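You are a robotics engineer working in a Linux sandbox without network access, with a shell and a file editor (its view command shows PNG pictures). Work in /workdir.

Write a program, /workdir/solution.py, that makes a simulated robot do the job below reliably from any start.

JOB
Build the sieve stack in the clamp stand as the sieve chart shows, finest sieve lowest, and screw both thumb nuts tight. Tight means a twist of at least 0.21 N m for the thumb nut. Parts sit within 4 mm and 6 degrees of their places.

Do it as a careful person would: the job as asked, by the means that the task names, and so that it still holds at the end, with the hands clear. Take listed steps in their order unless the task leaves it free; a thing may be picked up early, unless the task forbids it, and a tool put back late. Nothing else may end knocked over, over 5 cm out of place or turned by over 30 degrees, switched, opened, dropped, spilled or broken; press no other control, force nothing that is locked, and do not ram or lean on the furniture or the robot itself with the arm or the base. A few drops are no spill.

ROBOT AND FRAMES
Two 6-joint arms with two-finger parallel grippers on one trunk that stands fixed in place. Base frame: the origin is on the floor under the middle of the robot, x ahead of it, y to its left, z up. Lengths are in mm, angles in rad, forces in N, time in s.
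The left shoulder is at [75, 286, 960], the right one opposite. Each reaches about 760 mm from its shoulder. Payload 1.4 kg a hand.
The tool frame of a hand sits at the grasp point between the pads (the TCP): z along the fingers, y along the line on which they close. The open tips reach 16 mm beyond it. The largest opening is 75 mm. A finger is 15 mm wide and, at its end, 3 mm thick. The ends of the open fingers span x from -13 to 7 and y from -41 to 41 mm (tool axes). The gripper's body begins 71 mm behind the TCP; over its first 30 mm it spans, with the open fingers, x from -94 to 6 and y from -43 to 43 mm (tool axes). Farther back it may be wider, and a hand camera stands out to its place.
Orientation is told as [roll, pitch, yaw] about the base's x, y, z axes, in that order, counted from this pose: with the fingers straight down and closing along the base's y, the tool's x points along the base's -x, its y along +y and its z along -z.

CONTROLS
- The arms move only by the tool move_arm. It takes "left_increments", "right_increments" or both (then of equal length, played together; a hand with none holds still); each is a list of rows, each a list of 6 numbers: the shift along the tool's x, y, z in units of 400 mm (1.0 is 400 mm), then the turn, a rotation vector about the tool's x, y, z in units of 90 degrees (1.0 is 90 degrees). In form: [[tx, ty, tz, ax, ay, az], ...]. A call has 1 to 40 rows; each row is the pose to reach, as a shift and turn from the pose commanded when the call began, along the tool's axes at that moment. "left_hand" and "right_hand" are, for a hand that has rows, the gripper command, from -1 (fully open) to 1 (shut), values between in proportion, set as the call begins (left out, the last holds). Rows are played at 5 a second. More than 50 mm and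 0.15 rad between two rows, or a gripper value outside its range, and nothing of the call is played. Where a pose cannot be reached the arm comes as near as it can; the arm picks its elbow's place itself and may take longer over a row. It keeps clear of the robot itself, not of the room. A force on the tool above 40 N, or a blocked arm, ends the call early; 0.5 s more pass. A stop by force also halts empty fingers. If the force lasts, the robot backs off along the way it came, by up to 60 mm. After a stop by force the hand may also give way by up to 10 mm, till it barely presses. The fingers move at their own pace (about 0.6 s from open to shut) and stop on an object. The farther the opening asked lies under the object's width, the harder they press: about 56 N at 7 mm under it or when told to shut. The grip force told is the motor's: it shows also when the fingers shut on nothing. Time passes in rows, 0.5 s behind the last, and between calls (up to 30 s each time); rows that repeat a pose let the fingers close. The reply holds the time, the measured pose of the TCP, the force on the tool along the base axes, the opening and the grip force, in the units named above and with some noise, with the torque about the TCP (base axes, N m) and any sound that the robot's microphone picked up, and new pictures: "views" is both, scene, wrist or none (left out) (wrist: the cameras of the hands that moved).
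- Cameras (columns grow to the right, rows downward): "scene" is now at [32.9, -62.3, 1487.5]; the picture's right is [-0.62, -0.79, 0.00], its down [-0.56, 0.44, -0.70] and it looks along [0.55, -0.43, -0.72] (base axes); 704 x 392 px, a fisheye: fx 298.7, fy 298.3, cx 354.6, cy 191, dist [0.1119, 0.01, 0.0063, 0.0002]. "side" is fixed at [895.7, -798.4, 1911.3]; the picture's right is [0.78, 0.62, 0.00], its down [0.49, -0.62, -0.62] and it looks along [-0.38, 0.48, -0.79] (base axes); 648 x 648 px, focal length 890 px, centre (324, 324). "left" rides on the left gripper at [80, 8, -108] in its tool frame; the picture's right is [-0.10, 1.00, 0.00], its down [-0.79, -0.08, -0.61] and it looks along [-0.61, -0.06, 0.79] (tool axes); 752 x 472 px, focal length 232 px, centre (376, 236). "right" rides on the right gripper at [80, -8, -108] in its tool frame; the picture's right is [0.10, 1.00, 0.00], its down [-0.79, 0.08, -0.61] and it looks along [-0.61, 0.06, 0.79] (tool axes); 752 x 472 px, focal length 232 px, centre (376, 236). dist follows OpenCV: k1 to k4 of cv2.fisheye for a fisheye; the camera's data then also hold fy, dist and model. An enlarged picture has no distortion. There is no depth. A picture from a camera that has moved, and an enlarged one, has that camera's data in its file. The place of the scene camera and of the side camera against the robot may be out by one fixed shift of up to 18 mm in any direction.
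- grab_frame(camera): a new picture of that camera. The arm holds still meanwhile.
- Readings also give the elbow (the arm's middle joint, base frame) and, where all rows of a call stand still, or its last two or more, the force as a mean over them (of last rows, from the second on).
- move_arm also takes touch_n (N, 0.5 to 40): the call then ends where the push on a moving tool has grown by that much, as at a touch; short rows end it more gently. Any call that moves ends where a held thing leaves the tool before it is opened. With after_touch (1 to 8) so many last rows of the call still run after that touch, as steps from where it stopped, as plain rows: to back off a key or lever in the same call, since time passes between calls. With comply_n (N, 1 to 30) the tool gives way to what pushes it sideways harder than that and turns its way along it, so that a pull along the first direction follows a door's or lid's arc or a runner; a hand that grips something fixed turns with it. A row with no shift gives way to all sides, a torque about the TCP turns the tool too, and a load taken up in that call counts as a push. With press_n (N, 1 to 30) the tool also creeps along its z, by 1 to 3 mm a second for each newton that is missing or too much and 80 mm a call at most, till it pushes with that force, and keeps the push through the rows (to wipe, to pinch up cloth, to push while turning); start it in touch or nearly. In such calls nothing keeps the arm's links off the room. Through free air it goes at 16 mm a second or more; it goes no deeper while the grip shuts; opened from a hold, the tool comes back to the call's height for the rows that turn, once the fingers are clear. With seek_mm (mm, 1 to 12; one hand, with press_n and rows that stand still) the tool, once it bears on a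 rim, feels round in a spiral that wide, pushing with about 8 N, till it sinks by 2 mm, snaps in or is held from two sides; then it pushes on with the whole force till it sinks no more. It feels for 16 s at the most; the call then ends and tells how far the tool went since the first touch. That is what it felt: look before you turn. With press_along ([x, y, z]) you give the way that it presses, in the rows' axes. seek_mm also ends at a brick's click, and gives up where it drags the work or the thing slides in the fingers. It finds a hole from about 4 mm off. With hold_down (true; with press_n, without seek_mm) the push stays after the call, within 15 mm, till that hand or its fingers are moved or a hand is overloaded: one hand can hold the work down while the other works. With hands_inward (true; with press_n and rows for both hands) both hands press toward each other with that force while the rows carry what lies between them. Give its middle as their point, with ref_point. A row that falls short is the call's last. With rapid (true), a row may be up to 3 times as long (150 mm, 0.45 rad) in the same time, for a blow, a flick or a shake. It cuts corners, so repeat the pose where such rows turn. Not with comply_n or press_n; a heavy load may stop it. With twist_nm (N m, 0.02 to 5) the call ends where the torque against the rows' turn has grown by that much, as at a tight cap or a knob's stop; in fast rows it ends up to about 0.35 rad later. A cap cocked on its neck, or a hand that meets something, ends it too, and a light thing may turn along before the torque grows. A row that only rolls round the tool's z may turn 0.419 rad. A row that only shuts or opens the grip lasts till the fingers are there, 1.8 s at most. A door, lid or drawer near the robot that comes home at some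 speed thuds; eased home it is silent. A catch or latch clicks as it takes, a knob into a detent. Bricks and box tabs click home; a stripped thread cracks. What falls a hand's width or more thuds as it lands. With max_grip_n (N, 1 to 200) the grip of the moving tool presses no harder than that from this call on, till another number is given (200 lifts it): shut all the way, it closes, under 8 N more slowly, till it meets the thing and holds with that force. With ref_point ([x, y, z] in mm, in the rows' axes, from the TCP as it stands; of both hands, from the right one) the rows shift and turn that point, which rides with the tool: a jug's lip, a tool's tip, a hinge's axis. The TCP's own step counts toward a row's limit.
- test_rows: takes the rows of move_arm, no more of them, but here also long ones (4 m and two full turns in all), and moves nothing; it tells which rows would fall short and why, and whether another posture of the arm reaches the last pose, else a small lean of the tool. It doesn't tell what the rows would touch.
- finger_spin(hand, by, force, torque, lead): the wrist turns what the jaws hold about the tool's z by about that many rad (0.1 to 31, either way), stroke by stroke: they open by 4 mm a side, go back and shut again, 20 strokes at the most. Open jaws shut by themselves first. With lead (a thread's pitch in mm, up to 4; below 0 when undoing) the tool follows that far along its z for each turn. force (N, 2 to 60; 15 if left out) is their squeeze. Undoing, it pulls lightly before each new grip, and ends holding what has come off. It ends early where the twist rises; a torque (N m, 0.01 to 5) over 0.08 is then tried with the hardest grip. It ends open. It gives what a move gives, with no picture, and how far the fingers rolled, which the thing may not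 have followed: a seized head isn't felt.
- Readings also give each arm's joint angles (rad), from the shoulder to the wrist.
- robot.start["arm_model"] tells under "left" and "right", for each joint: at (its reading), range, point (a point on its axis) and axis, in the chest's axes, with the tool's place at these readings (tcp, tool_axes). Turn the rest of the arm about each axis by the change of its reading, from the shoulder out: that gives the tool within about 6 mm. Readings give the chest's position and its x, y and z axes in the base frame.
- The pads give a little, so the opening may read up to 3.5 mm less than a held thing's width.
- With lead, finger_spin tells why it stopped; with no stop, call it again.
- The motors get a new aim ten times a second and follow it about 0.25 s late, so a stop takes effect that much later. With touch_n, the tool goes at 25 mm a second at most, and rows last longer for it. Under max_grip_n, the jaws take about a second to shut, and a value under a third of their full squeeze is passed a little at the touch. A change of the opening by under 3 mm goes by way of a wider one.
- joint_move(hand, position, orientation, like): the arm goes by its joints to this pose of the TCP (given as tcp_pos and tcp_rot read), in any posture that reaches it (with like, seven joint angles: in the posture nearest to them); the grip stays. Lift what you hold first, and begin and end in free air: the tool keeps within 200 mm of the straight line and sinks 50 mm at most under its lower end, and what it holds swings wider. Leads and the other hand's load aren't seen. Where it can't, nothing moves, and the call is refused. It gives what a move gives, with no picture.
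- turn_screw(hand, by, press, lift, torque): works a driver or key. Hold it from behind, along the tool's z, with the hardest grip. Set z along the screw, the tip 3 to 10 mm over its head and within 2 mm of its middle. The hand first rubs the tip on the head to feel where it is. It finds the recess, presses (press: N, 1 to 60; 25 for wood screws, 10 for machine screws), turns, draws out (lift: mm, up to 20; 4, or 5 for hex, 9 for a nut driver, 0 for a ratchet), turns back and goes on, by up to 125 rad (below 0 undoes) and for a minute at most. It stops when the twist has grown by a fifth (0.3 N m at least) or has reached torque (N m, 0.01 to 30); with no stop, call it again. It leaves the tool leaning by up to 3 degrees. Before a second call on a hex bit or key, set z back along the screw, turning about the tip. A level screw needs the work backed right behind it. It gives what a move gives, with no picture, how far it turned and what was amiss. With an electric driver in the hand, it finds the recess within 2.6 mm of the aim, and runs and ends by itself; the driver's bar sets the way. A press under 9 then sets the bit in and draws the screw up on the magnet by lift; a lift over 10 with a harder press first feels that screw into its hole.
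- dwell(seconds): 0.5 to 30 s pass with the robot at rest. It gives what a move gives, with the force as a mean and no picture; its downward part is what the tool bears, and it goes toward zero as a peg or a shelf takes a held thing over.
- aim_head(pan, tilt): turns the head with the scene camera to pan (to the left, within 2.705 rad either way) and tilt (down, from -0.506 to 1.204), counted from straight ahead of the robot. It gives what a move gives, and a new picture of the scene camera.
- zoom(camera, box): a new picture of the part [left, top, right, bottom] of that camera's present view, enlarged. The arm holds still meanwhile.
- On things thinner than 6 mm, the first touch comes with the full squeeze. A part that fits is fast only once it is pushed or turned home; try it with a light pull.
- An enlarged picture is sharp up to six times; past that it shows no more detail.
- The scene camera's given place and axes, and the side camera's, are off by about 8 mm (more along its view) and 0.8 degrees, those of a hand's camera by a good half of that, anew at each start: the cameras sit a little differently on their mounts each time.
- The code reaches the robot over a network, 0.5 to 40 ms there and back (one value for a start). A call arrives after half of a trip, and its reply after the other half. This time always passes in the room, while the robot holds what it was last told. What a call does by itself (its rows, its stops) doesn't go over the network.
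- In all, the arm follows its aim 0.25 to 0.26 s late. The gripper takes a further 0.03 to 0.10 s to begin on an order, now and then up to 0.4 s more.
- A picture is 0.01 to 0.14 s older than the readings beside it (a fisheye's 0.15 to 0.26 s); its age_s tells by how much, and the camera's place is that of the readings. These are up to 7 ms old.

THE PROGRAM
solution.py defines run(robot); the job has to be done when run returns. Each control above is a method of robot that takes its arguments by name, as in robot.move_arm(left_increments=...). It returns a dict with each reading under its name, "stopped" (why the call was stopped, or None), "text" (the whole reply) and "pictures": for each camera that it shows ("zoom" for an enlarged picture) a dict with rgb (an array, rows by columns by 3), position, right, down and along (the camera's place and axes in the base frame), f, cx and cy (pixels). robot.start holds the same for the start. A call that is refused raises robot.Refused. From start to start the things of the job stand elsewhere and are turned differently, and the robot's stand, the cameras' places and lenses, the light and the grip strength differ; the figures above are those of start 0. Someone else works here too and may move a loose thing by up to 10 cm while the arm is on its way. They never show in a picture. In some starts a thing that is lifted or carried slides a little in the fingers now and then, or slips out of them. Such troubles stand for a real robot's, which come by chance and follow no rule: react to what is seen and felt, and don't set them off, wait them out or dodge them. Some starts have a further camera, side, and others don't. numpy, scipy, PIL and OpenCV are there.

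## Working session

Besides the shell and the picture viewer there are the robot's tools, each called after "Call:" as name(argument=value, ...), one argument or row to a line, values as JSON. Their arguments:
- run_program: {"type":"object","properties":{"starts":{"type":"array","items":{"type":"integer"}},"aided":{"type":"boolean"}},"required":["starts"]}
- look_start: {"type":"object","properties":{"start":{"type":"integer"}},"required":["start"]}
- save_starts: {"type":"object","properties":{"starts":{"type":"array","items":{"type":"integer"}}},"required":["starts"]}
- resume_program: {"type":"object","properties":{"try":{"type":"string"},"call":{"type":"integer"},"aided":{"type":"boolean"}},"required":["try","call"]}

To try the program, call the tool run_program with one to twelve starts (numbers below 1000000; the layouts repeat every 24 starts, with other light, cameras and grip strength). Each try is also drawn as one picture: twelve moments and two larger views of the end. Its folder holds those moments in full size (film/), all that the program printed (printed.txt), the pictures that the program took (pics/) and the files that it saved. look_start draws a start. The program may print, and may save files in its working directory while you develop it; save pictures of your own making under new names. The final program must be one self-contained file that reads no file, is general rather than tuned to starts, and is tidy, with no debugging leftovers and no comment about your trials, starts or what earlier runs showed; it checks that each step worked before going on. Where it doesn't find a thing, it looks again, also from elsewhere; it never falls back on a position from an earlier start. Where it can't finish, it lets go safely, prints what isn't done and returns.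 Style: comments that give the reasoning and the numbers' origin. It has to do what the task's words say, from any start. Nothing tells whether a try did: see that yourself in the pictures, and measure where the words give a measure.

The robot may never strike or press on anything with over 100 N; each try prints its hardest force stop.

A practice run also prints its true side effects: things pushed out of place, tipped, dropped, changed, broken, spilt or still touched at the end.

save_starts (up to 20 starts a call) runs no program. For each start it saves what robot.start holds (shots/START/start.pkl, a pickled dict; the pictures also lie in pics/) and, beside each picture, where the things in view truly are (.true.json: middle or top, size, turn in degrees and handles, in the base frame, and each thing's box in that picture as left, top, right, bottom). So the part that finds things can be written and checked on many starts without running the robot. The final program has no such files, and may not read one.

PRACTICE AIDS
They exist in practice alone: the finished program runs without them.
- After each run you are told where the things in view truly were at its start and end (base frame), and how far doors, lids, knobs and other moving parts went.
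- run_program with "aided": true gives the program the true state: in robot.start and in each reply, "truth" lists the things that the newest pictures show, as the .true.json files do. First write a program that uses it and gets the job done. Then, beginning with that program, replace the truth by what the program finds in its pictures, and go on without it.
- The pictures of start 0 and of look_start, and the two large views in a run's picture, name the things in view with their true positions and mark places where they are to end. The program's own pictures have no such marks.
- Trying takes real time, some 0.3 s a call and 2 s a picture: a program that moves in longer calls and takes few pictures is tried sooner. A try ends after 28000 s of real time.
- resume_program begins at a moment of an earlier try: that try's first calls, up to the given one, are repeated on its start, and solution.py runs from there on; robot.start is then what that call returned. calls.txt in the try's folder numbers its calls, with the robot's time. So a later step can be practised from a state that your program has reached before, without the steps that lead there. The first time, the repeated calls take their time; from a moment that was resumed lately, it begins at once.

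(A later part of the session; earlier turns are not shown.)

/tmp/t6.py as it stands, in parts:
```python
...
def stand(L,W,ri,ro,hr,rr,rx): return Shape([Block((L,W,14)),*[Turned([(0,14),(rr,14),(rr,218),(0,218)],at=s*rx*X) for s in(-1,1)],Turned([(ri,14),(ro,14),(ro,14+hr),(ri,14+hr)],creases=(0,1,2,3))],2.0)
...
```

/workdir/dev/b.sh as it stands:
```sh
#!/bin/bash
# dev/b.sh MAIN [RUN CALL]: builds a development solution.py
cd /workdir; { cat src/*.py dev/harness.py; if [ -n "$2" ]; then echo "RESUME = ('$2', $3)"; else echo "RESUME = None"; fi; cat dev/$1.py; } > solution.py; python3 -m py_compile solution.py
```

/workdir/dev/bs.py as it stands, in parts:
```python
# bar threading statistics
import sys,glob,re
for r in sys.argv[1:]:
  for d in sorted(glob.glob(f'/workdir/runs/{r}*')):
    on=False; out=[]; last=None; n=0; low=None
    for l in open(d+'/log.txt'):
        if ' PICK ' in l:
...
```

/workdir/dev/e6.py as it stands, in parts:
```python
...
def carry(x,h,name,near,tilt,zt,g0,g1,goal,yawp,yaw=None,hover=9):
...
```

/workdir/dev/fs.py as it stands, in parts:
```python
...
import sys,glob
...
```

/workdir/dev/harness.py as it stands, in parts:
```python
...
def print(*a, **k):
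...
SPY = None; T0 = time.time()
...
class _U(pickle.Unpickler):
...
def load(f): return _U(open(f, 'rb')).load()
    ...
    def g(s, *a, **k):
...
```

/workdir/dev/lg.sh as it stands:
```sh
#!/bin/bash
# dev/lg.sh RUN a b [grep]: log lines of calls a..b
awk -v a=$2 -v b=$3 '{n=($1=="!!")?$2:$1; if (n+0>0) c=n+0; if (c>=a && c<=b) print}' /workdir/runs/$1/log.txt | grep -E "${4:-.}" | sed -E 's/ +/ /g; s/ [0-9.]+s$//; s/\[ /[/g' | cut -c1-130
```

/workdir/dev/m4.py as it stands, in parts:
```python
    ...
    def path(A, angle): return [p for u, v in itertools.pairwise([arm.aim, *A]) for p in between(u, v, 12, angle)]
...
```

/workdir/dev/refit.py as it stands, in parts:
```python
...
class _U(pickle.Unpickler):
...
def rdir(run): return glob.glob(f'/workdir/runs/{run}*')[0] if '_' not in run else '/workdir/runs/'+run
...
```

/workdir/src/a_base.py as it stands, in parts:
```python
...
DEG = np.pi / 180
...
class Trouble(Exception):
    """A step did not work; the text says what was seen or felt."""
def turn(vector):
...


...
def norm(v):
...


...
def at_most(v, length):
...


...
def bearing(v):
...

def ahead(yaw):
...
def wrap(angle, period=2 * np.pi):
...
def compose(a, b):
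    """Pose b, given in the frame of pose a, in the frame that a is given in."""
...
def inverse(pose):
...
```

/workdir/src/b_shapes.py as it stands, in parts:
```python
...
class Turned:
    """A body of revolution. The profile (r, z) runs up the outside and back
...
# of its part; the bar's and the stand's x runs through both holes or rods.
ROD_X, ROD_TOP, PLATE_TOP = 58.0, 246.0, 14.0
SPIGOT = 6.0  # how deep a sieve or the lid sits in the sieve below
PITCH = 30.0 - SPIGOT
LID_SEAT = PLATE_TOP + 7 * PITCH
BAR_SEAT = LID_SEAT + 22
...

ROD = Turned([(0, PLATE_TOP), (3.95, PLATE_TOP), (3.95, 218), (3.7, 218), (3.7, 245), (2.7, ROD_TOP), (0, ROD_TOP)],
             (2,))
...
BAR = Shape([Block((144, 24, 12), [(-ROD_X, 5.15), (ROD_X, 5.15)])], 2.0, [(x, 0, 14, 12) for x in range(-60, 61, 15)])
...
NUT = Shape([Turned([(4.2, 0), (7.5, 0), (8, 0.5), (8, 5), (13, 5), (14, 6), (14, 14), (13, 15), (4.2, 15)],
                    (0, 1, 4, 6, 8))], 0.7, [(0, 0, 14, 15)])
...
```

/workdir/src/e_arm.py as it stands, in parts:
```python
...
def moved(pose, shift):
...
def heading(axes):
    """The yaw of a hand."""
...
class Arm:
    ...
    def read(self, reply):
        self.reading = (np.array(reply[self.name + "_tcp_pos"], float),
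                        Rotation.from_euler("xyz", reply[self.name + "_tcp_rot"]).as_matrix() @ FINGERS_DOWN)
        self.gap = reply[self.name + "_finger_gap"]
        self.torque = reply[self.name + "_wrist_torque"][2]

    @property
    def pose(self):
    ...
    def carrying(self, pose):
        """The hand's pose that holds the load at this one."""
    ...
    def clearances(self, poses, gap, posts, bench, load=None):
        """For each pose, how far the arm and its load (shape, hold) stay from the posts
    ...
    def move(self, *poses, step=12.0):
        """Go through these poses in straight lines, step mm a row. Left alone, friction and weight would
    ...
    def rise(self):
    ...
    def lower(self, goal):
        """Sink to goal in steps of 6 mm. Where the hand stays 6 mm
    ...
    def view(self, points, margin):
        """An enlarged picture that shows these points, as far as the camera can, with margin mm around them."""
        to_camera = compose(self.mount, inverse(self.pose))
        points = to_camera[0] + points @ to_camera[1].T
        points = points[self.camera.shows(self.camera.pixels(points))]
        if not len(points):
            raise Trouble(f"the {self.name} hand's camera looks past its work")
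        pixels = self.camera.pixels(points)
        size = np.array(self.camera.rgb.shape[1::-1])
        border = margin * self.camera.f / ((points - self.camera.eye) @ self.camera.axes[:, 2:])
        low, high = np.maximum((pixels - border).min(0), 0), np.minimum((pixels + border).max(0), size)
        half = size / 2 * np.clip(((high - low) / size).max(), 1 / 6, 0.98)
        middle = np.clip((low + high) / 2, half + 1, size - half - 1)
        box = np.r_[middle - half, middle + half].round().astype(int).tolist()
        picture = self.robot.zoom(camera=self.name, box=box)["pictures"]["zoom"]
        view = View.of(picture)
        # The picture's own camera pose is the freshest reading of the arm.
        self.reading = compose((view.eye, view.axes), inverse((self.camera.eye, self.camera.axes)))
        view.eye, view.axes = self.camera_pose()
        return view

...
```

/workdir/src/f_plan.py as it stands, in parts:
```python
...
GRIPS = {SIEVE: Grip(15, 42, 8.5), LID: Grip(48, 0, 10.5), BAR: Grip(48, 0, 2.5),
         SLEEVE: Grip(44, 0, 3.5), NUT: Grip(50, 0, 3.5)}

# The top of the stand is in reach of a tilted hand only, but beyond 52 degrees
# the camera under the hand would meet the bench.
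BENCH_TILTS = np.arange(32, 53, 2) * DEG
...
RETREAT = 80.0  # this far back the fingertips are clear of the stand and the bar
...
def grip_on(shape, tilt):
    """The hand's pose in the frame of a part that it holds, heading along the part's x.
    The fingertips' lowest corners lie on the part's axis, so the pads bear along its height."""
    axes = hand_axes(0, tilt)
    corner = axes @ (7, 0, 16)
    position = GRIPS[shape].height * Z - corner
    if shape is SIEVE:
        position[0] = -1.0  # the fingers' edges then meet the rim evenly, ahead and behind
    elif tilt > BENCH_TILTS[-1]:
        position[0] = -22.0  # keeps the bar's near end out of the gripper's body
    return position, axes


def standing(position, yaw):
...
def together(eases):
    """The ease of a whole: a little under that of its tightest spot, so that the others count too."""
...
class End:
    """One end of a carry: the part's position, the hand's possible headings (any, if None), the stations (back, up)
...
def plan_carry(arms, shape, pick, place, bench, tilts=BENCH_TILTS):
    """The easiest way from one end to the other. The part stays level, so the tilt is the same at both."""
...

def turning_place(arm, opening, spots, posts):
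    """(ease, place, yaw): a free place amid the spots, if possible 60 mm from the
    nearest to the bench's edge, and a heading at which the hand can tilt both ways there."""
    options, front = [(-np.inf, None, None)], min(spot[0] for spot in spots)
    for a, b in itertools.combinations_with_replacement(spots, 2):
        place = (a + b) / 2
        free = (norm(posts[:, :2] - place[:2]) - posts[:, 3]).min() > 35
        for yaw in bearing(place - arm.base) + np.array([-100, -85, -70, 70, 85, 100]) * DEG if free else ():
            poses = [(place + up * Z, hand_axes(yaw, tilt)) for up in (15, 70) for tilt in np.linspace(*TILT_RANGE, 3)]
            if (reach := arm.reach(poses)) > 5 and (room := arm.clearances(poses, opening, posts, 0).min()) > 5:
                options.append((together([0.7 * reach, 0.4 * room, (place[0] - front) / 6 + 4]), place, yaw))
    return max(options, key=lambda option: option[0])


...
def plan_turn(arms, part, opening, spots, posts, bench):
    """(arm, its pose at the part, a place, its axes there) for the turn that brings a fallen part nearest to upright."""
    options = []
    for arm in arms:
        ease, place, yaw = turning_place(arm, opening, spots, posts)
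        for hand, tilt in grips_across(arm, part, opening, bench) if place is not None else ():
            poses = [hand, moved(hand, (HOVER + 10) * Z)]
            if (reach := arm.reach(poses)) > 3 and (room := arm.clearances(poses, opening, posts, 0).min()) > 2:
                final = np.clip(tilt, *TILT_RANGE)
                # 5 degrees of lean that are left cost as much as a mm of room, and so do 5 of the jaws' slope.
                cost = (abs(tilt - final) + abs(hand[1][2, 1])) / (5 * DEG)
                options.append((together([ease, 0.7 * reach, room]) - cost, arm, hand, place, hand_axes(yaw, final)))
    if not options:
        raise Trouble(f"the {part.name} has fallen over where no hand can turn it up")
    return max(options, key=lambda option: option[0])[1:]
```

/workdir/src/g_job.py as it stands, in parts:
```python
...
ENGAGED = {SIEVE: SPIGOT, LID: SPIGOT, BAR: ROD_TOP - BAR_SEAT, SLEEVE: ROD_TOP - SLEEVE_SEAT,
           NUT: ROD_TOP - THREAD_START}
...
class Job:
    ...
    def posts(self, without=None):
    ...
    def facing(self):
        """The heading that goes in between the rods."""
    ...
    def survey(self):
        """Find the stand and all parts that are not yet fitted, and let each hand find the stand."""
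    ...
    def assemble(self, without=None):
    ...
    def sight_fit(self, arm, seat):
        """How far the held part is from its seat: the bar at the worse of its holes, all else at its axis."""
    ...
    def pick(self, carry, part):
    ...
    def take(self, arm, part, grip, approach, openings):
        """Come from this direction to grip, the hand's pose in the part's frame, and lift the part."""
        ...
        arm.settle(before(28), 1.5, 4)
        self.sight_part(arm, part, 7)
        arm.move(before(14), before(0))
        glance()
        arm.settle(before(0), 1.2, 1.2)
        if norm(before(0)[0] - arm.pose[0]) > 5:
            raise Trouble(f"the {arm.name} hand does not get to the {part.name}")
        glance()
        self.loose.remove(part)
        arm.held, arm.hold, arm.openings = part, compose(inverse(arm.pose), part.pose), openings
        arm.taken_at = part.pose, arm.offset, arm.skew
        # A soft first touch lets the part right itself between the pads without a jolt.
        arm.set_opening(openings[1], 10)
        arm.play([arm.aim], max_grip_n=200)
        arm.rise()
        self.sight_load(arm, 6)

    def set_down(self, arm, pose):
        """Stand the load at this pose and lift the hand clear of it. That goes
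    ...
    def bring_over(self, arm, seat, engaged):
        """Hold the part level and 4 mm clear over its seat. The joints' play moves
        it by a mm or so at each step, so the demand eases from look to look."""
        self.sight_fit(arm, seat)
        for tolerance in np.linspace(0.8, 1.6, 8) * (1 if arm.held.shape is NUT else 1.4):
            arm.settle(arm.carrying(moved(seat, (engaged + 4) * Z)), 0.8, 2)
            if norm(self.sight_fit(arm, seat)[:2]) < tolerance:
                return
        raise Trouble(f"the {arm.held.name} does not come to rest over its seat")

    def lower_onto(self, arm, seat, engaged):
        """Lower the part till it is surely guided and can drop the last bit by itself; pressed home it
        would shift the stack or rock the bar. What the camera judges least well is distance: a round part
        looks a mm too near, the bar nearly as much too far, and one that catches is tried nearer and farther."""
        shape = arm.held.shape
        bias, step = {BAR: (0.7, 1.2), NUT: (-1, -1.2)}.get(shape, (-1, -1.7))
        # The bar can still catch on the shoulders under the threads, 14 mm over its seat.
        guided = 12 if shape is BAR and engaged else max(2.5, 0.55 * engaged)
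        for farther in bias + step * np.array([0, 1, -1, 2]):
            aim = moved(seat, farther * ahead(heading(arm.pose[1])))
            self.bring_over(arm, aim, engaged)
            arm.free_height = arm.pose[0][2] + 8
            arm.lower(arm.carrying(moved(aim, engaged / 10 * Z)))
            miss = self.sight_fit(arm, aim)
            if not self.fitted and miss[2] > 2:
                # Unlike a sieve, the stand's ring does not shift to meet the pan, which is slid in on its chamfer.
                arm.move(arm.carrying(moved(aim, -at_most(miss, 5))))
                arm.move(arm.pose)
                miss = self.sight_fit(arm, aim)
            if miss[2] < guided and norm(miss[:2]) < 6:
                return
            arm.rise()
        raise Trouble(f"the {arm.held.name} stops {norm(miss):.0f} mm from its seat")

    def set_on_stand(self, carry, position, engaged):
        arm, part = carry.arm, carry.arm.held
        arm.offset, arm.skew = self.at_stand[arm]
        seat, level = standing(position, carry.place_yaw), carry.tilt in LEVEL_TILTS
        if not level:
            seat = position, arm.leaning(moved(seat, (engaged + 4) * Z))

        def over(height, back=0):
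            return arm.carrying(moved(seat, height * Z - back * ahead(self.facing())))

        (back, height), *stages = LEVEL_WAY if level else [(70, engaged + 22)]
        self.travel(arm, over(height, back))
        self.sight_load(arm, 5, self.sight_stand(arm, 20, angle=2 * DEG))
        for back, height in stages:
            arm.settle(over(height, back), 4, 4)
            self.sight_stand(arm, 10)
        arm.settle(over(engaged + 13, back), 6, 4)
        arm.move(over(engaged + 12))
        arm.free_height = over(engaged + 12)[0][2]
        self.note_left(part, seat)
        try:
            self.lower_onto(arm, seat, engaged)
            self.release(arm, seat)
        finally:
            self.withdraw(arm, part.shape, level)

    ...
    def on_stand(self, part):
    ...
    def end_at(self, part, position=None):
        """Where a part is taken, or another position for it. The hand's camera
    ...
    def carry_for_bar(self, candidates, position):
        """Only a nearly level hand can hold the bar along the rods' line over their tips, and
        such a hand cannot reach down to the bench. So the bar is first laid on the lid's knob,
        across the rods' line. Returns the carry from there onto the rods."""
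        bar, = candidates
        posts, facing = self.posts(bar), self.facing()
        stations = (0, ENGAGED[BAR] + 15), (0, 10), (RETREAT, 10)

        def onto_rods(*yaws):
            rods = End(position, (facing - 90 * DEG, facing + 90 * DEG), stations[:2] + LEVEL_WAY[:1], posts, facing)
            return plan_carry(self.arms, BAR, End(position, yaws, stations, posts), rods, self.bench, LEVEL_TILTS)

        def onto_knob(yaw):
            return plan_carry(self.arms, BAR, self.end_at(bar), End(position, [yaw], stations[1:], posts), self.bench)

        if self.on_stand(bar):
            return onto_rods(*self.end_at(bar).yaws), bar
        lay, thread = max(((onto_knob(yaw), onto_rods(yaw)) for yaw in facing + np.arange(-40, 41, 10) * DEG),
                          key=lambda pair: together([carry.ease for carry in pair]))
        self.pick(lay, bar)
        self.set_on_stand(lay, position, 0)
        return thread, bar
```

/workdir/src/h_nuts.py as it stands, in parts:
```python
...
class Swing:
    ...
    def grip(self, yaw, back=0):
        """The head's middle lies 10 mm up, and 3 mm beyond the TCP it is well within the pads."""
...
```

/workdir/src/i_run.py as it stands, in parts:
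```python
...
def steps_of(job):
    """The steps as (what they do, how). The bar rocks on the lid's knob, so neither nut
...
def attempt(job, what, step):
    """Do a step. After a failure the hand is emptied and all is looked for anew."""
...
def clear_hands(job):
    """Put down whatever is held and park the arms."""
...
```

```bash
cd /workdir && python3 - <<'E'
import sys; sys.path.insert(0,'dev'); from ed import *
sub('e_arm','''        self.torque = reply[self.name + "_wrist_torque"][2]
''','''        self.torque = reply[self.name + "_wrist_torque"][2]
        self.from_camera = None
''')
sub('e_arm','''        # The picture's own camera pose is the freshest reading of the arm.
        self.reading = compose((view.eye, view.axes), inverse((self.camera.eye, self.camera.axes)))
''','''        # A picture's camera pose disagrees with the hand's reading by up to 2 mm, so it
        # only serves to tell how far the arm has crept on since the first look from here.
        self.from_camera = self.from_camera or compose(inverse((view.eye, view.axes)), self.reading)
        self.reading = compose((view.eye, view.axes), self.from_camera)
''')
sub('b_shapes','''ROD_X, ROD_TOP, PLATE_TOP = 58.0, 246.0, 14.0
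''','''ROD_X, ROD_TOP, PLATE_TOP = 58.0, 246.0, 14.0
ROD_SHOULDER = 221.0  # where the thread ends and the plain, thicker rod begins
''')
cut('b_shapes','ROD = Turned(','RING = ','''ROD = Turned([(0, PLATE_TOP), (3.95, PLATE_TOP), (3.95, ROD_SHOULDER), (3.7, ROD_SHOULDER), (3.7, ROD_TOP - 1),
              (2.7, ROD_TOP), (0, ROD_TOP)], (2,))
''')
sub('g_job','''np.linspace(0.8, 1.6, 8) * (1 if arm.held.shape is NUT else 1.4):''','''np.linspace(0.8, 1.9, 11) * {NUT: 1, BAR: 1.2}.get(arm.held.shape, 1.4):''')
cut('g_job','''    def lower_onto(''','''    def set_on_stand(''','''    def lower_onto(self, arm, seat, engaged):
        """Lower the part till it is surely guided and can drop the last bit by itself; pressed home it
        would shift the stack or rock the bar. What the camera judges least well is distance: a round part
        looks a mm too near, the bar 0.6 mm too far, and one that catches is tried nearer and farther."""
        shape, catch = arm.held.shape, engaged
        bias, step = {BAR: (0.6, 0.7), NUT: (-1, -1.2)}.get(shape, (-1, -1.7))
        # The bar can still catch on the rods' shoulders, 17 mm over its seat.
        guided = 12 if shape is BAR and engaged else max(2.5, 0.55 * engaged)
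        for farther in bias + step * np.array([0, 1, -1, 2, 0, -1]):
            aim = moved(seat, farther * ahead(heading(arm.pose[1])))
            self.bring_over(arm, aim, catch)
            arm.free_height = arm.pose[0][2] + 8 + engaged - catch
            arm.lower(arm.carrying(moved(aim, engaged / 10 * Z)))
            miss = self.sight_fit(arm, aim)
            if not self.fitted and miss[2] > 2:
                # Unlike a sieve, the stand's ring does not shift to meet the pan, which is slid in on its chamfer.
                arm.move(arm.carrying(moved(aim, -at_most(miss, 5))))
                arm.move(arm.pose)
                miss = self.sight_fit(arm, aim)
            if miss[2] < guided and norm(miss[:2]) < 6:
                return
            if shape is BAR and miss[2] < engaged - 15 and norm(miss[:2]) < 6:
                catch = ROD_SHOULDER - BAR_SEAT  # it stays on the rods for the next try
            else:
                catch = engaged
                arm.rise()
        raise Trouble(f"the {arm.held.name} stops {norm(miss):.0f} mm from its seat")

''')
sub('g_job','''        self.loose.remove(part)
        arm.held, arm.hold''','''        self.loose.remove(part)
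        if part.shape is BAR:
            part.pose = in_line(part.pose, arm.pose)
        arm.held, arm.hold''')
sub('g_job','''        lay, thread = max(((onto_knob(yaw), onto_rods(yaw)) for yaw in facing + np.arange(-40, 41, 10) * DEG),
                          key=lambda pair: together([carry.ease for carry in pair]))
        self.pick(lay, bar)
''','''        lay, thread = easiest()
        if self.troubled and lay.ease < 2:
            knob = End(position, yaws[::2], stations[1:], posts)
            arm, hand, pose = plan_fetch(self.arms, bar, self.spots, self.end_at(bar), knob, self.bench)
            self.take(arm, bar, compose(inverse(bar.pose), hand), Z, (ASKEW_OPENING, 0))
            self.set_down(arm, pose)
            lay, thread = easiest()
        self.pick(lay, bar)
''')
sub('g_job','''        if self.on_stand(bar):
            return onto_rods(''','''        def easiest():
            return max(((onto_knob(yaw), onto_rods(yaw)) for yaw in across),
                       key=lambda pair: together([carry.ease for carry in pair]))

        if self.on_stand(bar):
            return onto_rods(''')
sub('g_job','End(position, yaws[::2], stations[1:], posts)','End(position, across[::2], stations[1:], posts)')
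sub('g_job','''        stations = (0, ENGAGED[BAR] + 15), (0, 10), (RETREAT, 10)
''','''        stations = (0, ENGAGED[BAR] + 15), (0, 10), (RETREAT, 10)
        across = facing + np.arange(-40, 41, 10) * DEG
''')
sub('f_plan','''def turning_place(''','''def in_line(pose, hand):
    """The pose into which a bar is turned as the jaws of a hand shut on it."""
    pivot = hand[0] + hand[1] @ TIP_CORNER
    swivel = turn(Z * wrap(heading(hand[1]) - bearing(pose[1][:, 0]), np.pi))
    return pivot + swivel @ (pose[0] - pivot), swivel @ pose[1]


def plan_fetch(arms, bar, spots, pick, knob, bench):
    """(arm, its pose at the bar, a better pose for the bar). A bar that has fallen may lie where
    no hand gets in line with its middle. It is then taken nearer to an end, or askew."""
    def ease(arm, hand, hold):
        poses = [moved(hand, up * Z) for _, up in pick.stations]
        reach = arm.reach(poses)
        room = arm.clearances(poses, ASKEW_OPENING, pick.posts, bench, (BAR, hold)).min() if reach > 0 else -np.inf
        return together([0.7 * (reach - 3), room])

    def grips(arm, tilt):
        for along, yaw in itertools.product(range(-50, 51, 25), np.r_[-36:37:12, 144:217:12] * DEG):
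            hand = compose(compose(bar.pose, standing(along * X, yaw)), grip_on(BAR, tilt))
            hold = compose(inverse(hand), in_line(bar.pose, hand))
            # The farthest and the most skewed grip each cost 2 mm of room.
            yield ease(arm, hand, hold) - abs(along) / 25 - abs(wrap(yaw, np.pi)) / (18 * DEG), hand, hold

    places, options = [], []
    for spot, yaw in itertools.product(spots, np.array([-30, 0, 30, 90]) * DEG):
        line = spot + np.outer(np.linspace(-60, 60, 9), ahead(yaw))
        if (norm(line[:, None, :2] - pick.posts[:, :2]) - pick.posts[:, 3]).min() > 22:  # 10 mm beside the bar
            end = End(spot, (yaw, yaw + np.pi), pick.stations, pick.posts)
            places.append((plan_carry(arms, BAR, end, knob, bench, BENCH_TILTS[1::3]).ease, spot, yaw))
    for arm, tilt in itertools.product(arms, np.arange(4, 53, 12) * DEG):
        at_bar, hand, hold = max(grips(arm, tilt), key=lambda grip: grip[0])
        for (onward, spot, yaw), about in itertools.product(places, (0, np.pi)) if at_bar > -10 else ():
            pose = standing(spot, yaw + about)
            options.append((together([at_bar, ease(arm, compose(pose, inverse(hold)), hold), onward]), arm, hand, pose))
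    best, *fetch = max(options, key=lambda option: option[0], default=[-np.inf])
    if best < -15:
        raise Trouble("the bar lies where no hand gets at it")
    return fetch


def turning_place(''')
sub('f_plan','''    corner = axes @ (7, 0, 16)
    position = GRIPS[shape].height * Z - corner
''','''    position = GRIPS[shape].height * Z - axes @ TIP_CORNER
''')
sub('f_plan','''
# The top of the stand is in reach''','''ASKEW_OPENING = 70.0  # passes a bar that lies 36 degrees askew
TIP_CORNER = 7, 0, 16  # in the tool frame, between the fingertips' lowest corners

# The top of the stand is in reach''')
sub('f_plan','''    """(arm, its pose at the part, a place, its axes there) for the turn that brings a fallen part nearest to upright."""''','''    """(arm, its pose at the part, a place, its axes there) for
    the turn that brings a fallen part nearest to upright."""''')
E
cat > dev/tfetch.py <<'E'
exec(open('/workdir/dev/refit.py').read().split("if __name__")[0])
import time
np.set_printoptions(precision=0,legacy='1.25',suppress=True)
for run,at,yaw0 in (('045_start188',(102,130),80),('045_start185',(28,-162),111)):
    job=_U(open(sorted(glob.glob(rdir(run)+'/state*.pkl'))[-1],'rb')).load(); bar=next(p for p in job.loose if p.name=='bar'); S=job.stand.pose[0]
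    rng=np.random.default_rng(0); knob=End(S+BAR_SEAT*Z,job.facing()+np.arange(-40,41,20)*DEG,((0,10),(80,10)),job.posts(bar)); k=0
    while k<int(sys.argv[1]):
        d,yaw=(np.r_[at,0],yaw0*DEG) if k==0 else (rng.uniform(70,180)*ahead(rng.uniform(0,7)),rng.uniform(0,np.pi))
        P=job.posts(bar); line=S+d+np.outer(np.linspace(-60,60,9),ahead(yaw))
        if k and (norm(line[:,None,:2]-P[:,:2])-P[:,3]).min()<8: continue
        k+=1; bar.pose=standing(S+d,yaw); e=plan_carry(job.arms,BAR,job.end_at(bar),knob,job.bench).ease; out=''; t0=time.time()
        if e<2:
            try:
                arm,hand,pose=plan_fetch(job.arms,bar,job.spots,job.end_at(bar),knob,job.bench); g=compose(inverse(bar.pose),hand)
                out=(arm.name[0],'along',round((g[0]+g[1]@TIP_CORNER)[0]),'skew',round(wrap(heading(g[1]),np.pi)/DEG),'tilt',round(np.arccos(-hand[1][2,2])/DEG),'reach',round(arm.reach([hand,moved(hand,55*Z)])),'room',round(arm.clearances([hand],70,P,job.bench)[0]),'to',(pose[0]-S)[:2],round(bearing(pose[1][:,0])/DEG),f'{time.time()-t0:.0f}s')
            except Trouble as t: out=('NONE',)
        print(d[:2],round(yaw/DEG),'ease',round(e),*out)
E
export OMP_NUM_THREADS=1 OPENBLAS_NUM_THREADS=1; python3 dev/tfetch.py 12
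```

```text
[102 130] 80 ease -20 l along 0 skew 36 tilt 40 reach 13 room 39 to [ 48. 247.] 180 3s
[-44. 133.] 7 ease 12
[145. -94.] 0 ease -2 r along 0 skew 24 tilt 40 reach 27 room 33 to [-113. -314.] 0 3s
[160.  38.] 131 ease -4 l along 25 skew 0 tilt 52 reach 18 room 6 to [ 48. 247.] 180 3s
[ 87. -21.] 97 ease -17 r along -50 skew -24 tilt 40 reach 18 room 9 to [-113. -314.] 0 3s
[-124.   61.] 179 ease 12
[  15. -177.] 117 ease 12
[-133.   59.] 24 ease 13
[123.  -7.] 168 ease -15 NONE
[-97.  95.] 70 ease 13
[ -3. 168.] 112 ease 12
[ -7. 157.] 9 ease 12
[  28 -162] 111 ease -19 r along 0 skew -36 tilt 40 reach 31 room 26 to [-127. -230.] 0 3s
[-44. 133.] 7 ease -14 l along -50 skew -12 tilt 40 reach 132 room 21 to [-127. -230.] -30 3s
[145. -94.] 0 ease -12 r along -50 skew 24 tilt 40 reach 20 room 15 to [-127. -230.] 0 2s
[160.  38.] 131 ease -27 l along 50 skew 24 tilt 52 reach 17 room 6 to [ -59. -165.] 180 2s
[ 87. -21.] 97 ease -35 r along -50 skew -36 tilt 52 reach 23 room 3 to [  10. -204.] 0 2s
[-124.   61.] 179 ease 11
[  15. -177.] 117 ease -10 r along 0 skew 24 tilt 28 reach 27 room 46 to [-127. -230.] 180 3s
[-133.   59.] 24 ease 11
[-128.  -76.] 56 ease 12
[123.  -7.] 168 ease -18 NONE
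[-97.  95.] 70 ease 11
[ -3. 168.] 112 ease 11
```

```bash
cd /workdir; ls runs/045_start188/state* | tail -1; cat > dev/m9.py <<'E'
def main(job):
    import glob
    job = load(sorted(glob.glob('/workdir/runs/045_start188/state*.pkl'))[-1]); SPY.n = 305; job.assemble()
    for arm in job.arms: arm.read(SPY.start); arm.aim = arm.reading
    job.working = job.arms[0]; job.survey()
    for step in steps_of(job)[job.done:job.done + 1]: attempt(job, *step)
    clear_hands(job)
E
dev/b.sh m9
```

```text
runs/045_start188/state0264.pkl
```

Call:
resume_program(
  try="045_start188",
  call=305,
  aided=true,
)

```text
start 188: the program ran to its end; ended at 707 s after 141 calls; force stops 0; side effects: none; picture: runs/048_start188/film.png
truly, at the start (base frame, mm): sieve pan middle [558.0, 101.0, 790.0], turned 160.0 degrees; test sieve middle [456.0, 116.0, 790.0], turned -152.0 degrees; test sieve middle [448.0, -260.0, 790.0], turned -101.0 degrees; test sieve middle [559.0, 205.0, 790.0], turned -129.0 degrees; test sieve middle [391.0, 19.0, 790.0], turned -111.0 degrees; test sieve middle [506.0, -173.0, 790.0], turned -99.0 degrees; test sieve middle [364.0, 168.0, 790.0], turned 17.0 degrees; sieve lid middle [405.0, -353.0, 786.0], turned 122.0 degrees; clamp bar middle [360.0, -136.0, 781.0], turned -89.0 degrees; spacer sleeve middle [367.0, 97.0, 783.0], turned -2.0 degrees; spacer sleeve middle [407.0, -83.0, 783.0], turned -128.0 degrees; thumb nut middle [410.0, -191.0, 782.0], turned -39.0 degrees; thumb nut middle [551.0, -362.0, 782.0], turned 82.0 degrees; clamp stand middle [515.0, -40.0, 898.0], turned -90.0 degrees; sieve chart middle [631.0, -166.0, 803.0], turned -91.0 degrees
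truly, at the end (base frame, mm): sieve pan middle [514.0, -40.0, 804.0], turned 176.0 degrees; test sieve middle [514.0, -40.0, 828.0], turned -135.0 degrees; test sieve middle [514.0, -40.0, 852.0], turned -98.0 degrees; test sieve middle [514.0, -40.0, 876.0], turned -126.0 degrees; test sieve middle [514.0, -40.0, 900.0], turned -83.0 degrees; test sieve middle [514.0, -40.0, 924.0], turned -111.0 degrees; test sieve middle [514.0, -40.0, 948.0], turned 25.0 degrees; sieve lid middle [514.0, -40.0, 968.0], turned 157.0 degrees; clamp bar middle [516.0, -40.0, 985.0], turned 90.0 degrees; spacer sleeve middle [367.0, 97.0, 783.0], turned -2.0 degrees; spacer sleeve middle [407.0, -83.0, 783.0], turned -128.0 degrees; thumb nut middle [410.0, -191.0, 782.0], turned -39.0 degrees; thumb nut middle [551.0, -362.0, 782.0], turned 82.0 degrees
truly, parts that move: low spot switch turns from -18 (shut) to 18 (open) degrees: 18 at the start, 18 to 18 on the way, 18 at the end; light bar switch turns from -18 (shut) to 18 (open) degrees: 18 at the start, 18 to 18 on the way, 18 at the end
324 Could not fit the bar: the right arm has no free way.
calls 446 t 706.8 wall 487 {'move_arm': (84, 108), 'aim_head': (2, 3), 'zoom': (55, 46)}
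```

```bash
cd /workdir; dev/lg.sh 048_start188 340 446 'PICK|held|miss|lowered|Could|!!|BAR r(25|6|7|5) ' | cut -c1-100; python3 dev/fs.py 048_start188 3 0.5 345-358
```

```text
 347 BAR r25 s0.73 d [-0.9 -0.7 1.8] a [-0.1 -0.3 -0.1]
 350 BAR r7 s0.70 d [1.2 1. 2.6] a [0. -0.2 0.3]
 352 BAR r5 s0.58 d [-0.1 1. -1.7] a [0.2 -0. 0.2]
 355 BAR r5 s0.57 d [0.2 -0.8 1.5] a [0.1 -0.2 0. ]
 359 BAR r6 s0.74 d [3.2 -8. -2.2] a [0.3 -0. 0.2]
 371 lowered [9.6 -1.1 16.6] cmd [-1. 1. -3.8]
373 t=613 PICK bar [572.1 196.1 788.6] left tilt 42 yaw 360/-30 ease 14
 376 BAR r25 s0.65 d [11.4 -1.8 -3.1] a [-0.8 -0.3 0.1]
 378 BAR r7 s0.62 d [-1.1 0.4 1. ] a [0.7 0.3 -0.2]
 380 BAR r5 s0.63 d [-0.6 -1.4 -0.4] a [1.5 0.1 -0.2]
 382 BAR r5 s0.62 d [-0.5 -0.7 0.3] a [0.2 0.1 -0.2]
 386 BAR r6 s0.74 d [1.8 1. -0.2] a [-0.8 -0.5 -0.2]
 held gap 23.0 hold [6.8 -0.1 18.5] offset [-1.4 4.4 -12.9] skew [-0.1 0.6 0.1]
 388 BAR r5 s0.71 d [-0.2 -0. -0. ] a [-0.2 0.2 -0.1]
 391 miss [-1.3 2.5 10.4] lean 0.6 gap 23.0 true [-1.5 2.3 9. ] tilt 179 yaw 149.0 stand [515.0, -40
 394 miss [1. 0. 4.5] lean 0.1 gap 23.0 true [1.5 0.3 4. ] tilt 180 yaw 149.0 stand [515.0, -40.0] -
 396 miss [0.2 0.3 3.1] lean 0.3 gap 23.0 true [0.5 0.3 3. ] tilt 179 yaw 150.0 stand [515.0, -40.0]
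 397 lowered [0.3 0.2 0.7] cmd [3.7 -0.9 4.6]
 398 miss [0.3 0.5 0.9] lean 0.1 gap 23.0 true [0.5 0.3 1. ] tilt 180 yaw 149.0 stand [515.0, -40.0]
400 t=649 PICK bar [523.8 -51.1 992.7] left tilt 82 yaw -30/-90 ease 12
 406 BAR r7 s0.68 d [1.4 2.9 0.9] a [-0.2 0.2 0. ]
 408 BAR r5 s0.59 d [-0.2 0.5 0.7] a [0. -0.5 0. ]
 411 BAR r5 s0.68 d [-0.1 0.3 0.2] a [-0. -0.6 0.1]
 415 BAR r6 s0.74 d [-0.1 0.4 -0.6] a [-0.2 0.5 -0.3]
 held gap 23.3 hold [8.1 -0.2 22.3] offset [-6.7 9.9 -8.4] skew [1.2 0.5 0.6]
 417 BAR r5 s0.76 d [0.1 -0.1 -0. ] a [-0. -0.3 0.1]
 426 miss [0.4 1.3 53.7] lean 0.4 gap 23.3 true [0. 1.6 53. ] tilt 180 yaw 90.0 stand [515.0, -40.0]
 428 miss [1.4 0.6 46.9] lean 0.4 gap 23.3 true [1. 1.6 46. ] tilt 180 yaw 90.0 stand [515.0, -40.0]
 430 miss [0.5 1.3 45.1] lean 0.4 gap 23.3 true [1. 1.6 45. ] tilt 180 yaw 90.0 stand [515.0, -40.0]
 432 miss [0.9 0.1 46.3] lean 0.4 gap 23.3 true [1. 0.6 46. ] tilt 180 yaw 90.0 stand [515.0, -40.0]
 439 lowered [0.9 0.1 -0.5] cmd [0.7 -1.4 0.4]
 440 miss [0.6 0.3 6.8] lean 0.6 gap 23.3 true [1. 0.6 5. ] tilt 180 yaw 90.0 stand [515.0, -40.0] -
 444 BAR r6 s0.77 d [1.3 -2.4 -0. ] a [-0. 0.7 -0.1]
```

View /tmp/s.png

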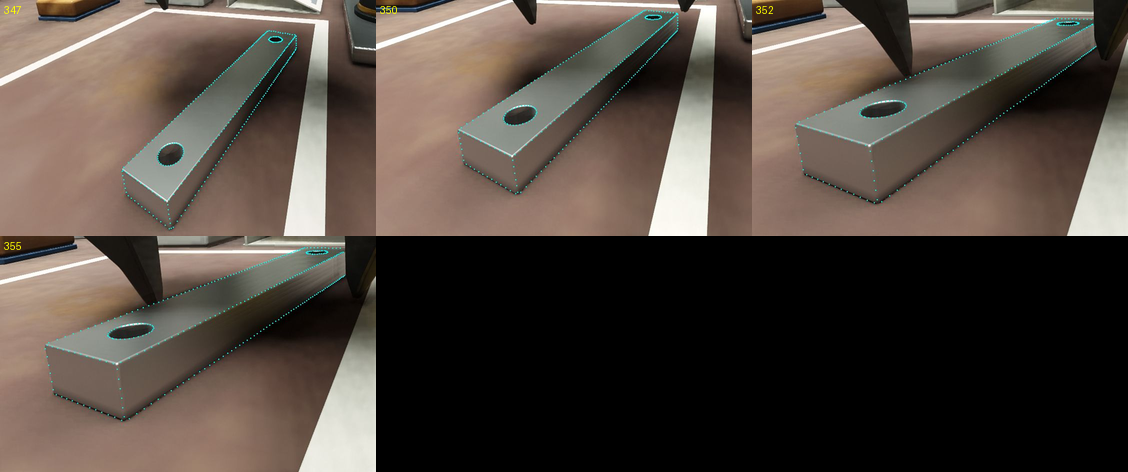

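```bash
cd /workdir; cat dev/m7.py; dev/lg.sh 044_start197 1 999 'ff|FALLEN|REST|TURN|Could|survey|PICK|!!' | cut -c1-110 | tail -32; sed -n '/^RESTS/,$p' src/d_survey.py
```

```text
TRIES = 4
def main(job):
    job = Job(SPY); job.survey(); rng = np.random.default_rng(int(abs(job.stand.pose[0][1]) * 1000))
    for name, ang in (('nut', 130), [('sleeve', 90), ('sleeve', 90), ('lid', 130)][rng.integers(3)]):
      try:
        part = [p for p in job.loose if p.name == name][0]; e = job.end_at(part)
        arm, (ease, place, yaw) = max(((a, turning_place(a, 50, job.spots, job.posts(part))) for a in job.arms if a.side * part.pose[0][1] > -60), key=lambda x: x[1][0])
        c = plan_carry([arm], part.shape, e, e, job.bench, np.arange(40, 51, 2) * DEG); job.pick(c, part)
        job.travel(arm, (place + 70 * Z, hand_axes(yaw, -37 * DEG)))
        for a in range(int(ang), 40, -10):
            g = (place + (28 + max(0, a - 85) * 1.8) * Z, hand_axes(yaw, c.tilt - a * DEG))
            if arm.reach([g]) > 3 and arm.clearances([g], 50, job.posts(), 0)[0] > 8: break
        arm.move(g); arm.held = None; arm.set_opening(arm.openings[0]); arm.move((place + 110 * Z, hand_axes(yaw, -20 * DEG))); print(SPY.n, 'DROPPED', name, a, place)
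        job.to_fit.sort(key=lambda s: s[0] != name); first = [1]
        def step():
            if first: first.pop(); raise Trouble('dropped')
            if name in job.missing(): raise Trouble('not seen')
            for p in [p for p in job.loose if p.name == name]: job.stand_up(p)
        print(name, attempt(job, 'stand up', step), SPY.n); job.empty = []
      except Exception as e: print('skip', name, repr(e)[:80]); clear_hands(job)
    clear_hands(job)
 22 survey 13 of 13 bench 777.9 [457. 5.2 777.9]
22 t=52 PICK nut [387. -194.6 777.9] right tilt 46 yaw 18/18 ease 14
 held gap 26.5 hold [9.1 0.1 18.4] offset [6.8 12.1 4.1] skew [1.3 2.6 -0.6]
51 t=107 PICK sleeve [320.7 -292.1 777.9] right tilt 42 yaw -33/-33 ease 11
 held gap 18.5 hold [8.4 0.1 19.5] offset [5.2 13.1 2.5] skew [1. 1.3 -0.6]
68 Could not stand up: dropped.
 99 ff 8 s0.70 (array([375.2, -240.7, 788.2]), 91)
 99 ff 4 s0.57 (array([485.9, 253.2, 789.6]), 96)
 99 ff 4 s0.82 (array([674.1, -197.8, 789. ]), 94)
 99 FALLEN? [(array([470.8, 249.8, 777.9]), 0, 0.74), (array([674.1, -197.8, 789. ]), 94, 0.82)]
 99 survey 13 of 13 bench 777.9 [457.1 5.3 777.9]
 103 ff 1 s0.72 (array([471.5, 244.1, 778. ]), 1)
 103 REST sleeve [471.5 244.1 778. ] lean 1 az 68 ([481.0, 254.0, 783.0], 0)
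 107 ff 1 s0.51 (array([722. , -202.8, 788.8]), 93)
 107 REST sleeve [722. -202.8 788.8] lean 93 az -87 ([379.0, -240.0, 784.0], 90)
107 Could not stand up: the sleeve has fallen over where no hand can turn it up.
 126 survey 13 of 13 bench 777.9 [457.2 5.3 777.9]
 130 ff 1 s0.70 (array([467.4, 245.4, 778.2]), 1)
 130 REST sleeve [467.4 245.4 778.2] lean 1 az 17 ([481.0, 254.0, 783.0], 0)
131 Could not stand up: the right arm has no free way.
 162 ff 8 s0.72 (array([375.2, -240.7, 788.3]), 91)
 162 ff 4 s0.58 (array([610.3, 282.8, 789.2]), 95)
 162 ff 4 s0.69 (array([380.3, -239. , 788. ]), 90)
 162 FALLEN? [(array([470.8, 249.8, 777.9]), 0, 0.74), (array([375.2, -240.7, 788.3]), 91, 0.72)]
 162 survey 13 of 13 bench 777.9 [457.2 5.3 777.9]
 166 ff 1 s0.70 (array([472.1, 244.2, 778. ]), 1)
 166 REST sleeve [472.1 244.2 778. ] lean 1 az 69 ([481.0, 254.0, 783.0], 0)
 170 ff 1 s0.62 (array([375.6, -262.8, 788.3]), 92)
 170 REST sleeve [375.6 -262.8 788.3] lean 92 az 75 ([379.0, -240.0, 784.0], 90)
170 Could not stand up: the sleeve has fallen over where no hand can turn it up.
RESTS = {SIEVE: (0, 90, 180), LID: (0, 142, 180), SLEEVE: (0, 90), NUT: (0, 42, 90, 180)}


class Part:
    def __init__(self, name, shape, pose, support=0.0):
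        self.name, self.shape, self.pose, self.support = name, shape, pose, support

    def fallen(self):
        return lean(self.pose[1]) > 25 * DEG


def fisheye_pixel(picture, point):
    x, y, z = ((point - picture["position"]) @ picture[k] for k in ("right", "down", "along"))
    angle = np.arctan2(np.hypot(x, y), z)
    angle *= 1 + sum(k * angle ** (2 * i + 2) for i, k in enumerate(picture["dist"]))
    return np.array([picture["cx"], picture["cy"]]) + picture["f"] * angle * unit(np.array([x, y]))


def plan_view(tiles, height):
    """Join pictures from one eye into one that looks straight down, at 1.6 px a mm
    on the given level. In it every level circle is a true circle."""
    def projection(axes, f, centre):
        return np.array([(f, 0, centre[0] - 0.5), (0, f, centre[1] - 0.5), Z]) @ axes.T

    k, eye, (x0, x1, y0, y1) = 1.6, tiles[0].eye, BENCH_AREA
    camera = np.c_[-Y, -X, -Z], k * (eye[2] - height), (k * (y1 - eye[1]), k * (x1 - eye[0]))
    total = 0
    for tile in tiles:
        rows, columns = (np.minimum(np.arange(n), np.arange(n)[::-1]) for n in tile.rgb.shape[:2])
        fade = np.minimum(np.minimum.outer(rows, columns), 60).astype(np.float32)[..., None]
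        warp = projection(*camera) @ np.linalg.inv(projection(tile.axes, tile.f, tile.centre))
        total += cv2.warpPerspective(np.dstack([tile.rgb * fade, fade]), warp, (int(k * (y1 - y0)), int(k * (x1 - x0))))
    return View(total[..., :3] / (total[..., 3:] + 1e-6), eye, *camera)


def slide_scores(maps, pixels, normals, span):
    """The mean edge clearness under an outline, for every shift of it up to span (x, y)."""
    height, width = maps[0].shape
    total = np.zeros((2 * span[1] + 1, 2 * span[0] + 1), np.float32)
    for (u, v), k in zip((np.round(pixels).astype(int) - span).tolist(), direction_bins(normals)):
        u0, v0, u1, v1 = max(u, 0), max(v, 0), min(u + total.shape[1], width), min(v + total.shape[0], height)
        if u0 < u1 and v0 < v1:
            total[v0 - v:v1 - v, u0 - u:u1 - u] += maps[k][v0:v1, u0:u1]
    return total / max(len(pixels), 1)


def peaks(scores, count, apart):
    """The best local maxima of a map, as (score, (x, y))."""
    v, u = np.nonzero(scores >= np.maximum(cv2.dilate(scores, np.ones((2 * apart + 1,) * 2)), 1e-3))
    return [(scores[v[i], u[i]], np.array([u[i], v[i]])) for i in np.argsort(-scores[v, u])[:count]]


def spot(view, maps, shape, bench, count):
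    """Likely poses of a shape on the bench, best first, by its face seen from above."""
    (face, period), scale = FACES[shape], PLAN_SCALE
    points, tangents, _ = shape.edges((np.zeros(3), LEVEL), 1e4 * Z)
    on_face = np.abs(points[:, 2] - face) < 2.1
    middle = np.array([np.mean(BENCH_AREA[:2]), np.mean(BENCH_AREA[2:]), bench])
    span = np.array(maps[0].shape[::-1]) // 2
    mm = (view.eye[2] - bench - face) / view.f / scale
    found = []
    for yaw in np.arange(0, period + 1e-6, 2 * DEG):
        pixels, normals = view.outline((middle, turn(Z * yaw)), points[on_face][::2], tangents[on_face][::2])
        for score, at in peaks(slide_scores(maps, (pixels + 0.5) * scale - 0.5, normals, span), count, 5):
            found.append((score, (middle + view.axes[:, :2] @ (at - span) * mm, turn(Z * yaw))))
    return sorted(found, key=lambda f: -f[0])[:count]


def wall_colours(view, shape, pose, radius, heights):
    """Colours of a round part's near wall at this radius and these heights."""
    facing = bearing((view.eye - pose[0]) @ pose[1])
    points = pose[0] + np.array([radius * ahead(facing + a) + z * Z
                                 for a in np.linspace(-1, 1, 31) for z in heights]) @ pose[1].T
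    pixels = view.pixels(points)
    pixels = pixels[~shape.hides(pose, points, view.eye) & view.shows(pixels)]
    return view.colours(pixels) if len(pixels) else np.full((1, 3), 128.0)


def band_mismatch(view, pose, names):
    """How unlike the named sieves' colours a band is. Hue counts more than
    brightness, and only the best quarter counts, as lettering covers much of it."""
    band = wall_colours(view, SIEVE, pose, 27.5, (13.5, 15, 17, 19, 21, 22.5))
    apart = np.log(band + 12)[:, None] - np.log(np.array([BANDS[name] for name in names]) + 12)
    brighter = apart.mean(-1)
    return np.percentile(np.hypot(norm(apart - brighter[..., None]), 0.45 * brighter), 25, axis=0)


def levels_off(view, stand, names):
    """All sieves have the same outline, so a stack of them may be found a level too high or low.
    With three of the named bands in view, their colours tell by how many levels it lies higher."""
    def mismatches(shift):
        poses = [compose(stand, ((PLATE_TOP + (level + shift) * PITCH) * Z, LEVEL)) for level in range(len(names))]
        return [band_mismatch(view, pose, [name]) for pose, name in zip(poses, names)
                if view.shows(view.pixels(pose[0] + 18 * Z + 27 * unit(flat(view.eye - pose[0]))))]

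    if len(mismatches(0)) < 3:
        return 0
    return min((-1, 0, 1), key=lambda shift: np.mean(mismatches(shift)) + 0.1 * abs(shift))


def colour_suits(view, shape, pose):
    """Lid and nuts are brass, with far less blue than the bench; sleeves are black."""
    if shape is SLEEVE:
        return np.median(wall_colours(view, shape, pose, 10, (5, 8, 11))) < 70
    if shape in (LID, NUT):
        wall = (14, (8, 10, 12)) if shape is NUT else (12, (12, 15, 18)) if pose[1][2, 2] > 0 else (25.8, (3, 4, 5))
        red, _, blue = np.median(wall_colours(view, shape, pose, *wall), 0)
        return blue < 0.42 * red
    return True


def posts_of(parts):
    """Upright cylinders (x, y, top, radius) that cover these parts."""
    return np.array([(*(p.pose[0] + p.pose[1] @ (x, y, top)), radius)
                     for p in parts for x, y, radius, top in p.shape.posts]).reshape(-1, 4)


def claimed(pose, parts, eye):
    """Whether what is seen at this pose lies in or behind one of these parts."""
    posts, middle = posts_of(parts), pose[0] + 8 * pose[1].T[2:]
    return ((norm(posts[:, :2] - middle[:, :2]) < posts[:, 3] + 6).any()
            or any(p.shape.hides(p.pose, middle, eye)[0] for p in parts))


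def bench_height(tiles):
    """The rims' known size tells how far away the bench is."""
    view = plan_view(tiles, BENCH_HEIGHTS.mean())
    maps = view.edge_maps(PLAN_SCALE)
    rims = max((spot(view, maps, SIEVE, height, 5) for height in BENCH_HEIGHTS),
               key=lambda rims: sum(score for score, _ in rims))
    return np.median([refine(view, SIEVE, pose, pose, (20, 20, 20, 0, 0, 0)).pose[0][2]
                      for _, pose in rims])


def find_parts(tiles, bench, names, known):
    """Those of the named parts that stand upright on the bench, apart from the known ones."""
    view = plan_view(tiles, bench)
    maps = view.edge_maps(PLAN_SCALE)
    parts = []
    for shape, (_, period) in FACES.items():
        wanted = [name for name in names if SHAPES[name] is shape]
        spread = (3, 3, 0.1, 0, 0, 0.01 * period)
        likely = spot(view, maps, shape, bench, 5 if period else len(wanted) + 16) if wanted else []
        found = []
        for fit in sorted((refine(view, shape, pose, pose, spread) for _, pose in likely), key=lambda f: -f.support):
            if (len(found) < len(wanted) and fit.support > (chance_support(STAND) if shape is STAND else SPOTTED)
                    and not claimed(fit.pose, known + parts + found, view.eye) and colour_suits(view, shape, fit.pose)):
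                found.append(Part(wanted[0], shape, fit.pose, fit.support))
        if shape is SIEVE and found:
            for i, j in zip(*linear_sum_assignment([band_mismatch(view, p.pose, wanted) for p in found])):
                found[i].name = wanted[j]
        parts += found
    return parts


def resting(shape, axes, place):
    """The pose in which a round part with these axes touches the bench, with its middle over this place."""
    r, z = shape.bodies[0].start.T
    return place - flat(axes[:, 2]) * z.max() / 2 + (r * np.sin(lean(axes)) - z * axes[2, 2]).max() * Z, axes


def find_fallen(tiles, bench, shape, known, others=()):
    """The best fit of a round part that may lie in any way, apart from the known parts."""
    view = plan_view(tiles, bench)
    maps = view.edge_maps(PLAN_SCALE)
    # Within a patch of this size the line of sight turns by 7 degrees only, so one outline serves for all of it.
    patch = (view.eye[2] - bench) / 4
    mm = (view.eye[2] - bench) / view.f / PLAN_SCALE
    span = np.full(2, int(patch / mm / 2) + 1)
    places = [np.array([x, y, bench]) for x in np.arange(*BENCH_AREA[:2], patch) + patch / 2
              for y in np.arange(*BENCH_AREA[2:], patch) + patch / 2]
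    places = [p for p in places if any(t.shows(t.pixels(p), -patch / 2 * t.f / norm(p - t.eye)) for t in tiles)]
    fits = [Fit(None, 0.0)]
    for rest in RESTS.get(shape, ()):
        likely = []
        for place, yaw in itertools.product(places, np.arange(0, 360 if rest % 180 else 1, 10) * DEG):
            pose = resting(shape, turn(Z * yaw) @ turn(Y * rest * DEG), place)
            pixels, normals = view.outline(pose, *(column[::2] for column in shape.edges(pose, view.eye)[:2]))
            for score, at in peaks(slide_scores(maps, (pixels + 0.5) * PLAN_SCALE - 0.5, normals, span), 6, 8):
                likely.append((score, (pose[0] + view.axes[:, :2] @ (at - span) * mm, pose[1])))
        poses = (pose for _, pose in sorted(likely, key=lambda f: -f[0])
                 if not claimed(pose, known, view.eye) and colour_suits(view, shape, pose))
        for pose in itertools.islice(poses, 7):
            tile = min(tiles, key=lambda t: norm(t.pixels(pose[0]) / t.rgb.shape[1::-1] - 0.5))
            fit = locate(tile, shape, pose, 5, (6 if rest % 180 else 2) * DEG, 0, others)
            position = flat(fit.pose[0]) + resting(shape, fit.pose[1], bench * Z)[0] * Z
            fits.append(Fit((position, fit.pose[1]), fit.support + 0.03 * (rest == 0)))  # in doubt, it is upright
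    return max(fits, key=lambda fit: fit.support)
```

```bash
cd /workdir && python3 dev/fs.py 044_start197 2 0.5 107 170; grep -n "^BENCH_AREA\|^SPOTTED\|^SURE\|def chance_support" -A1 src/*.py
```

```text
src/c_vision.py:6:SURE = 0.55  # a true outline finds edges along half to three quarters of its length
src/c_vision.py-7-FAINT = 0.06  # an edge counts by half where the brightness changes by this share a pixel
--
src/c_vision.py:91:def chance_support(shape):
src/c_vision.py-92-    """The support that an outline can find on mere clutter."""
--
src/d_survey.py:5:BENCH_AREA = (230, 760, -660, 450)  # x and y limits: what the arms can reach of a bench ahead
src/d_survey.py-6-BENCH_HEIGHTS = np.arange(690, 871, 15)  # 15 changes a rim's size in the picture by 2 %
--
src/d_survey.py:19:SPOTTED = 0.44  # the support that chance can give a small outline somewhere on a whole bench
src/d_survey.py-20-# The leans, in degrees, at which a round part that has fallen can come to rest.
```

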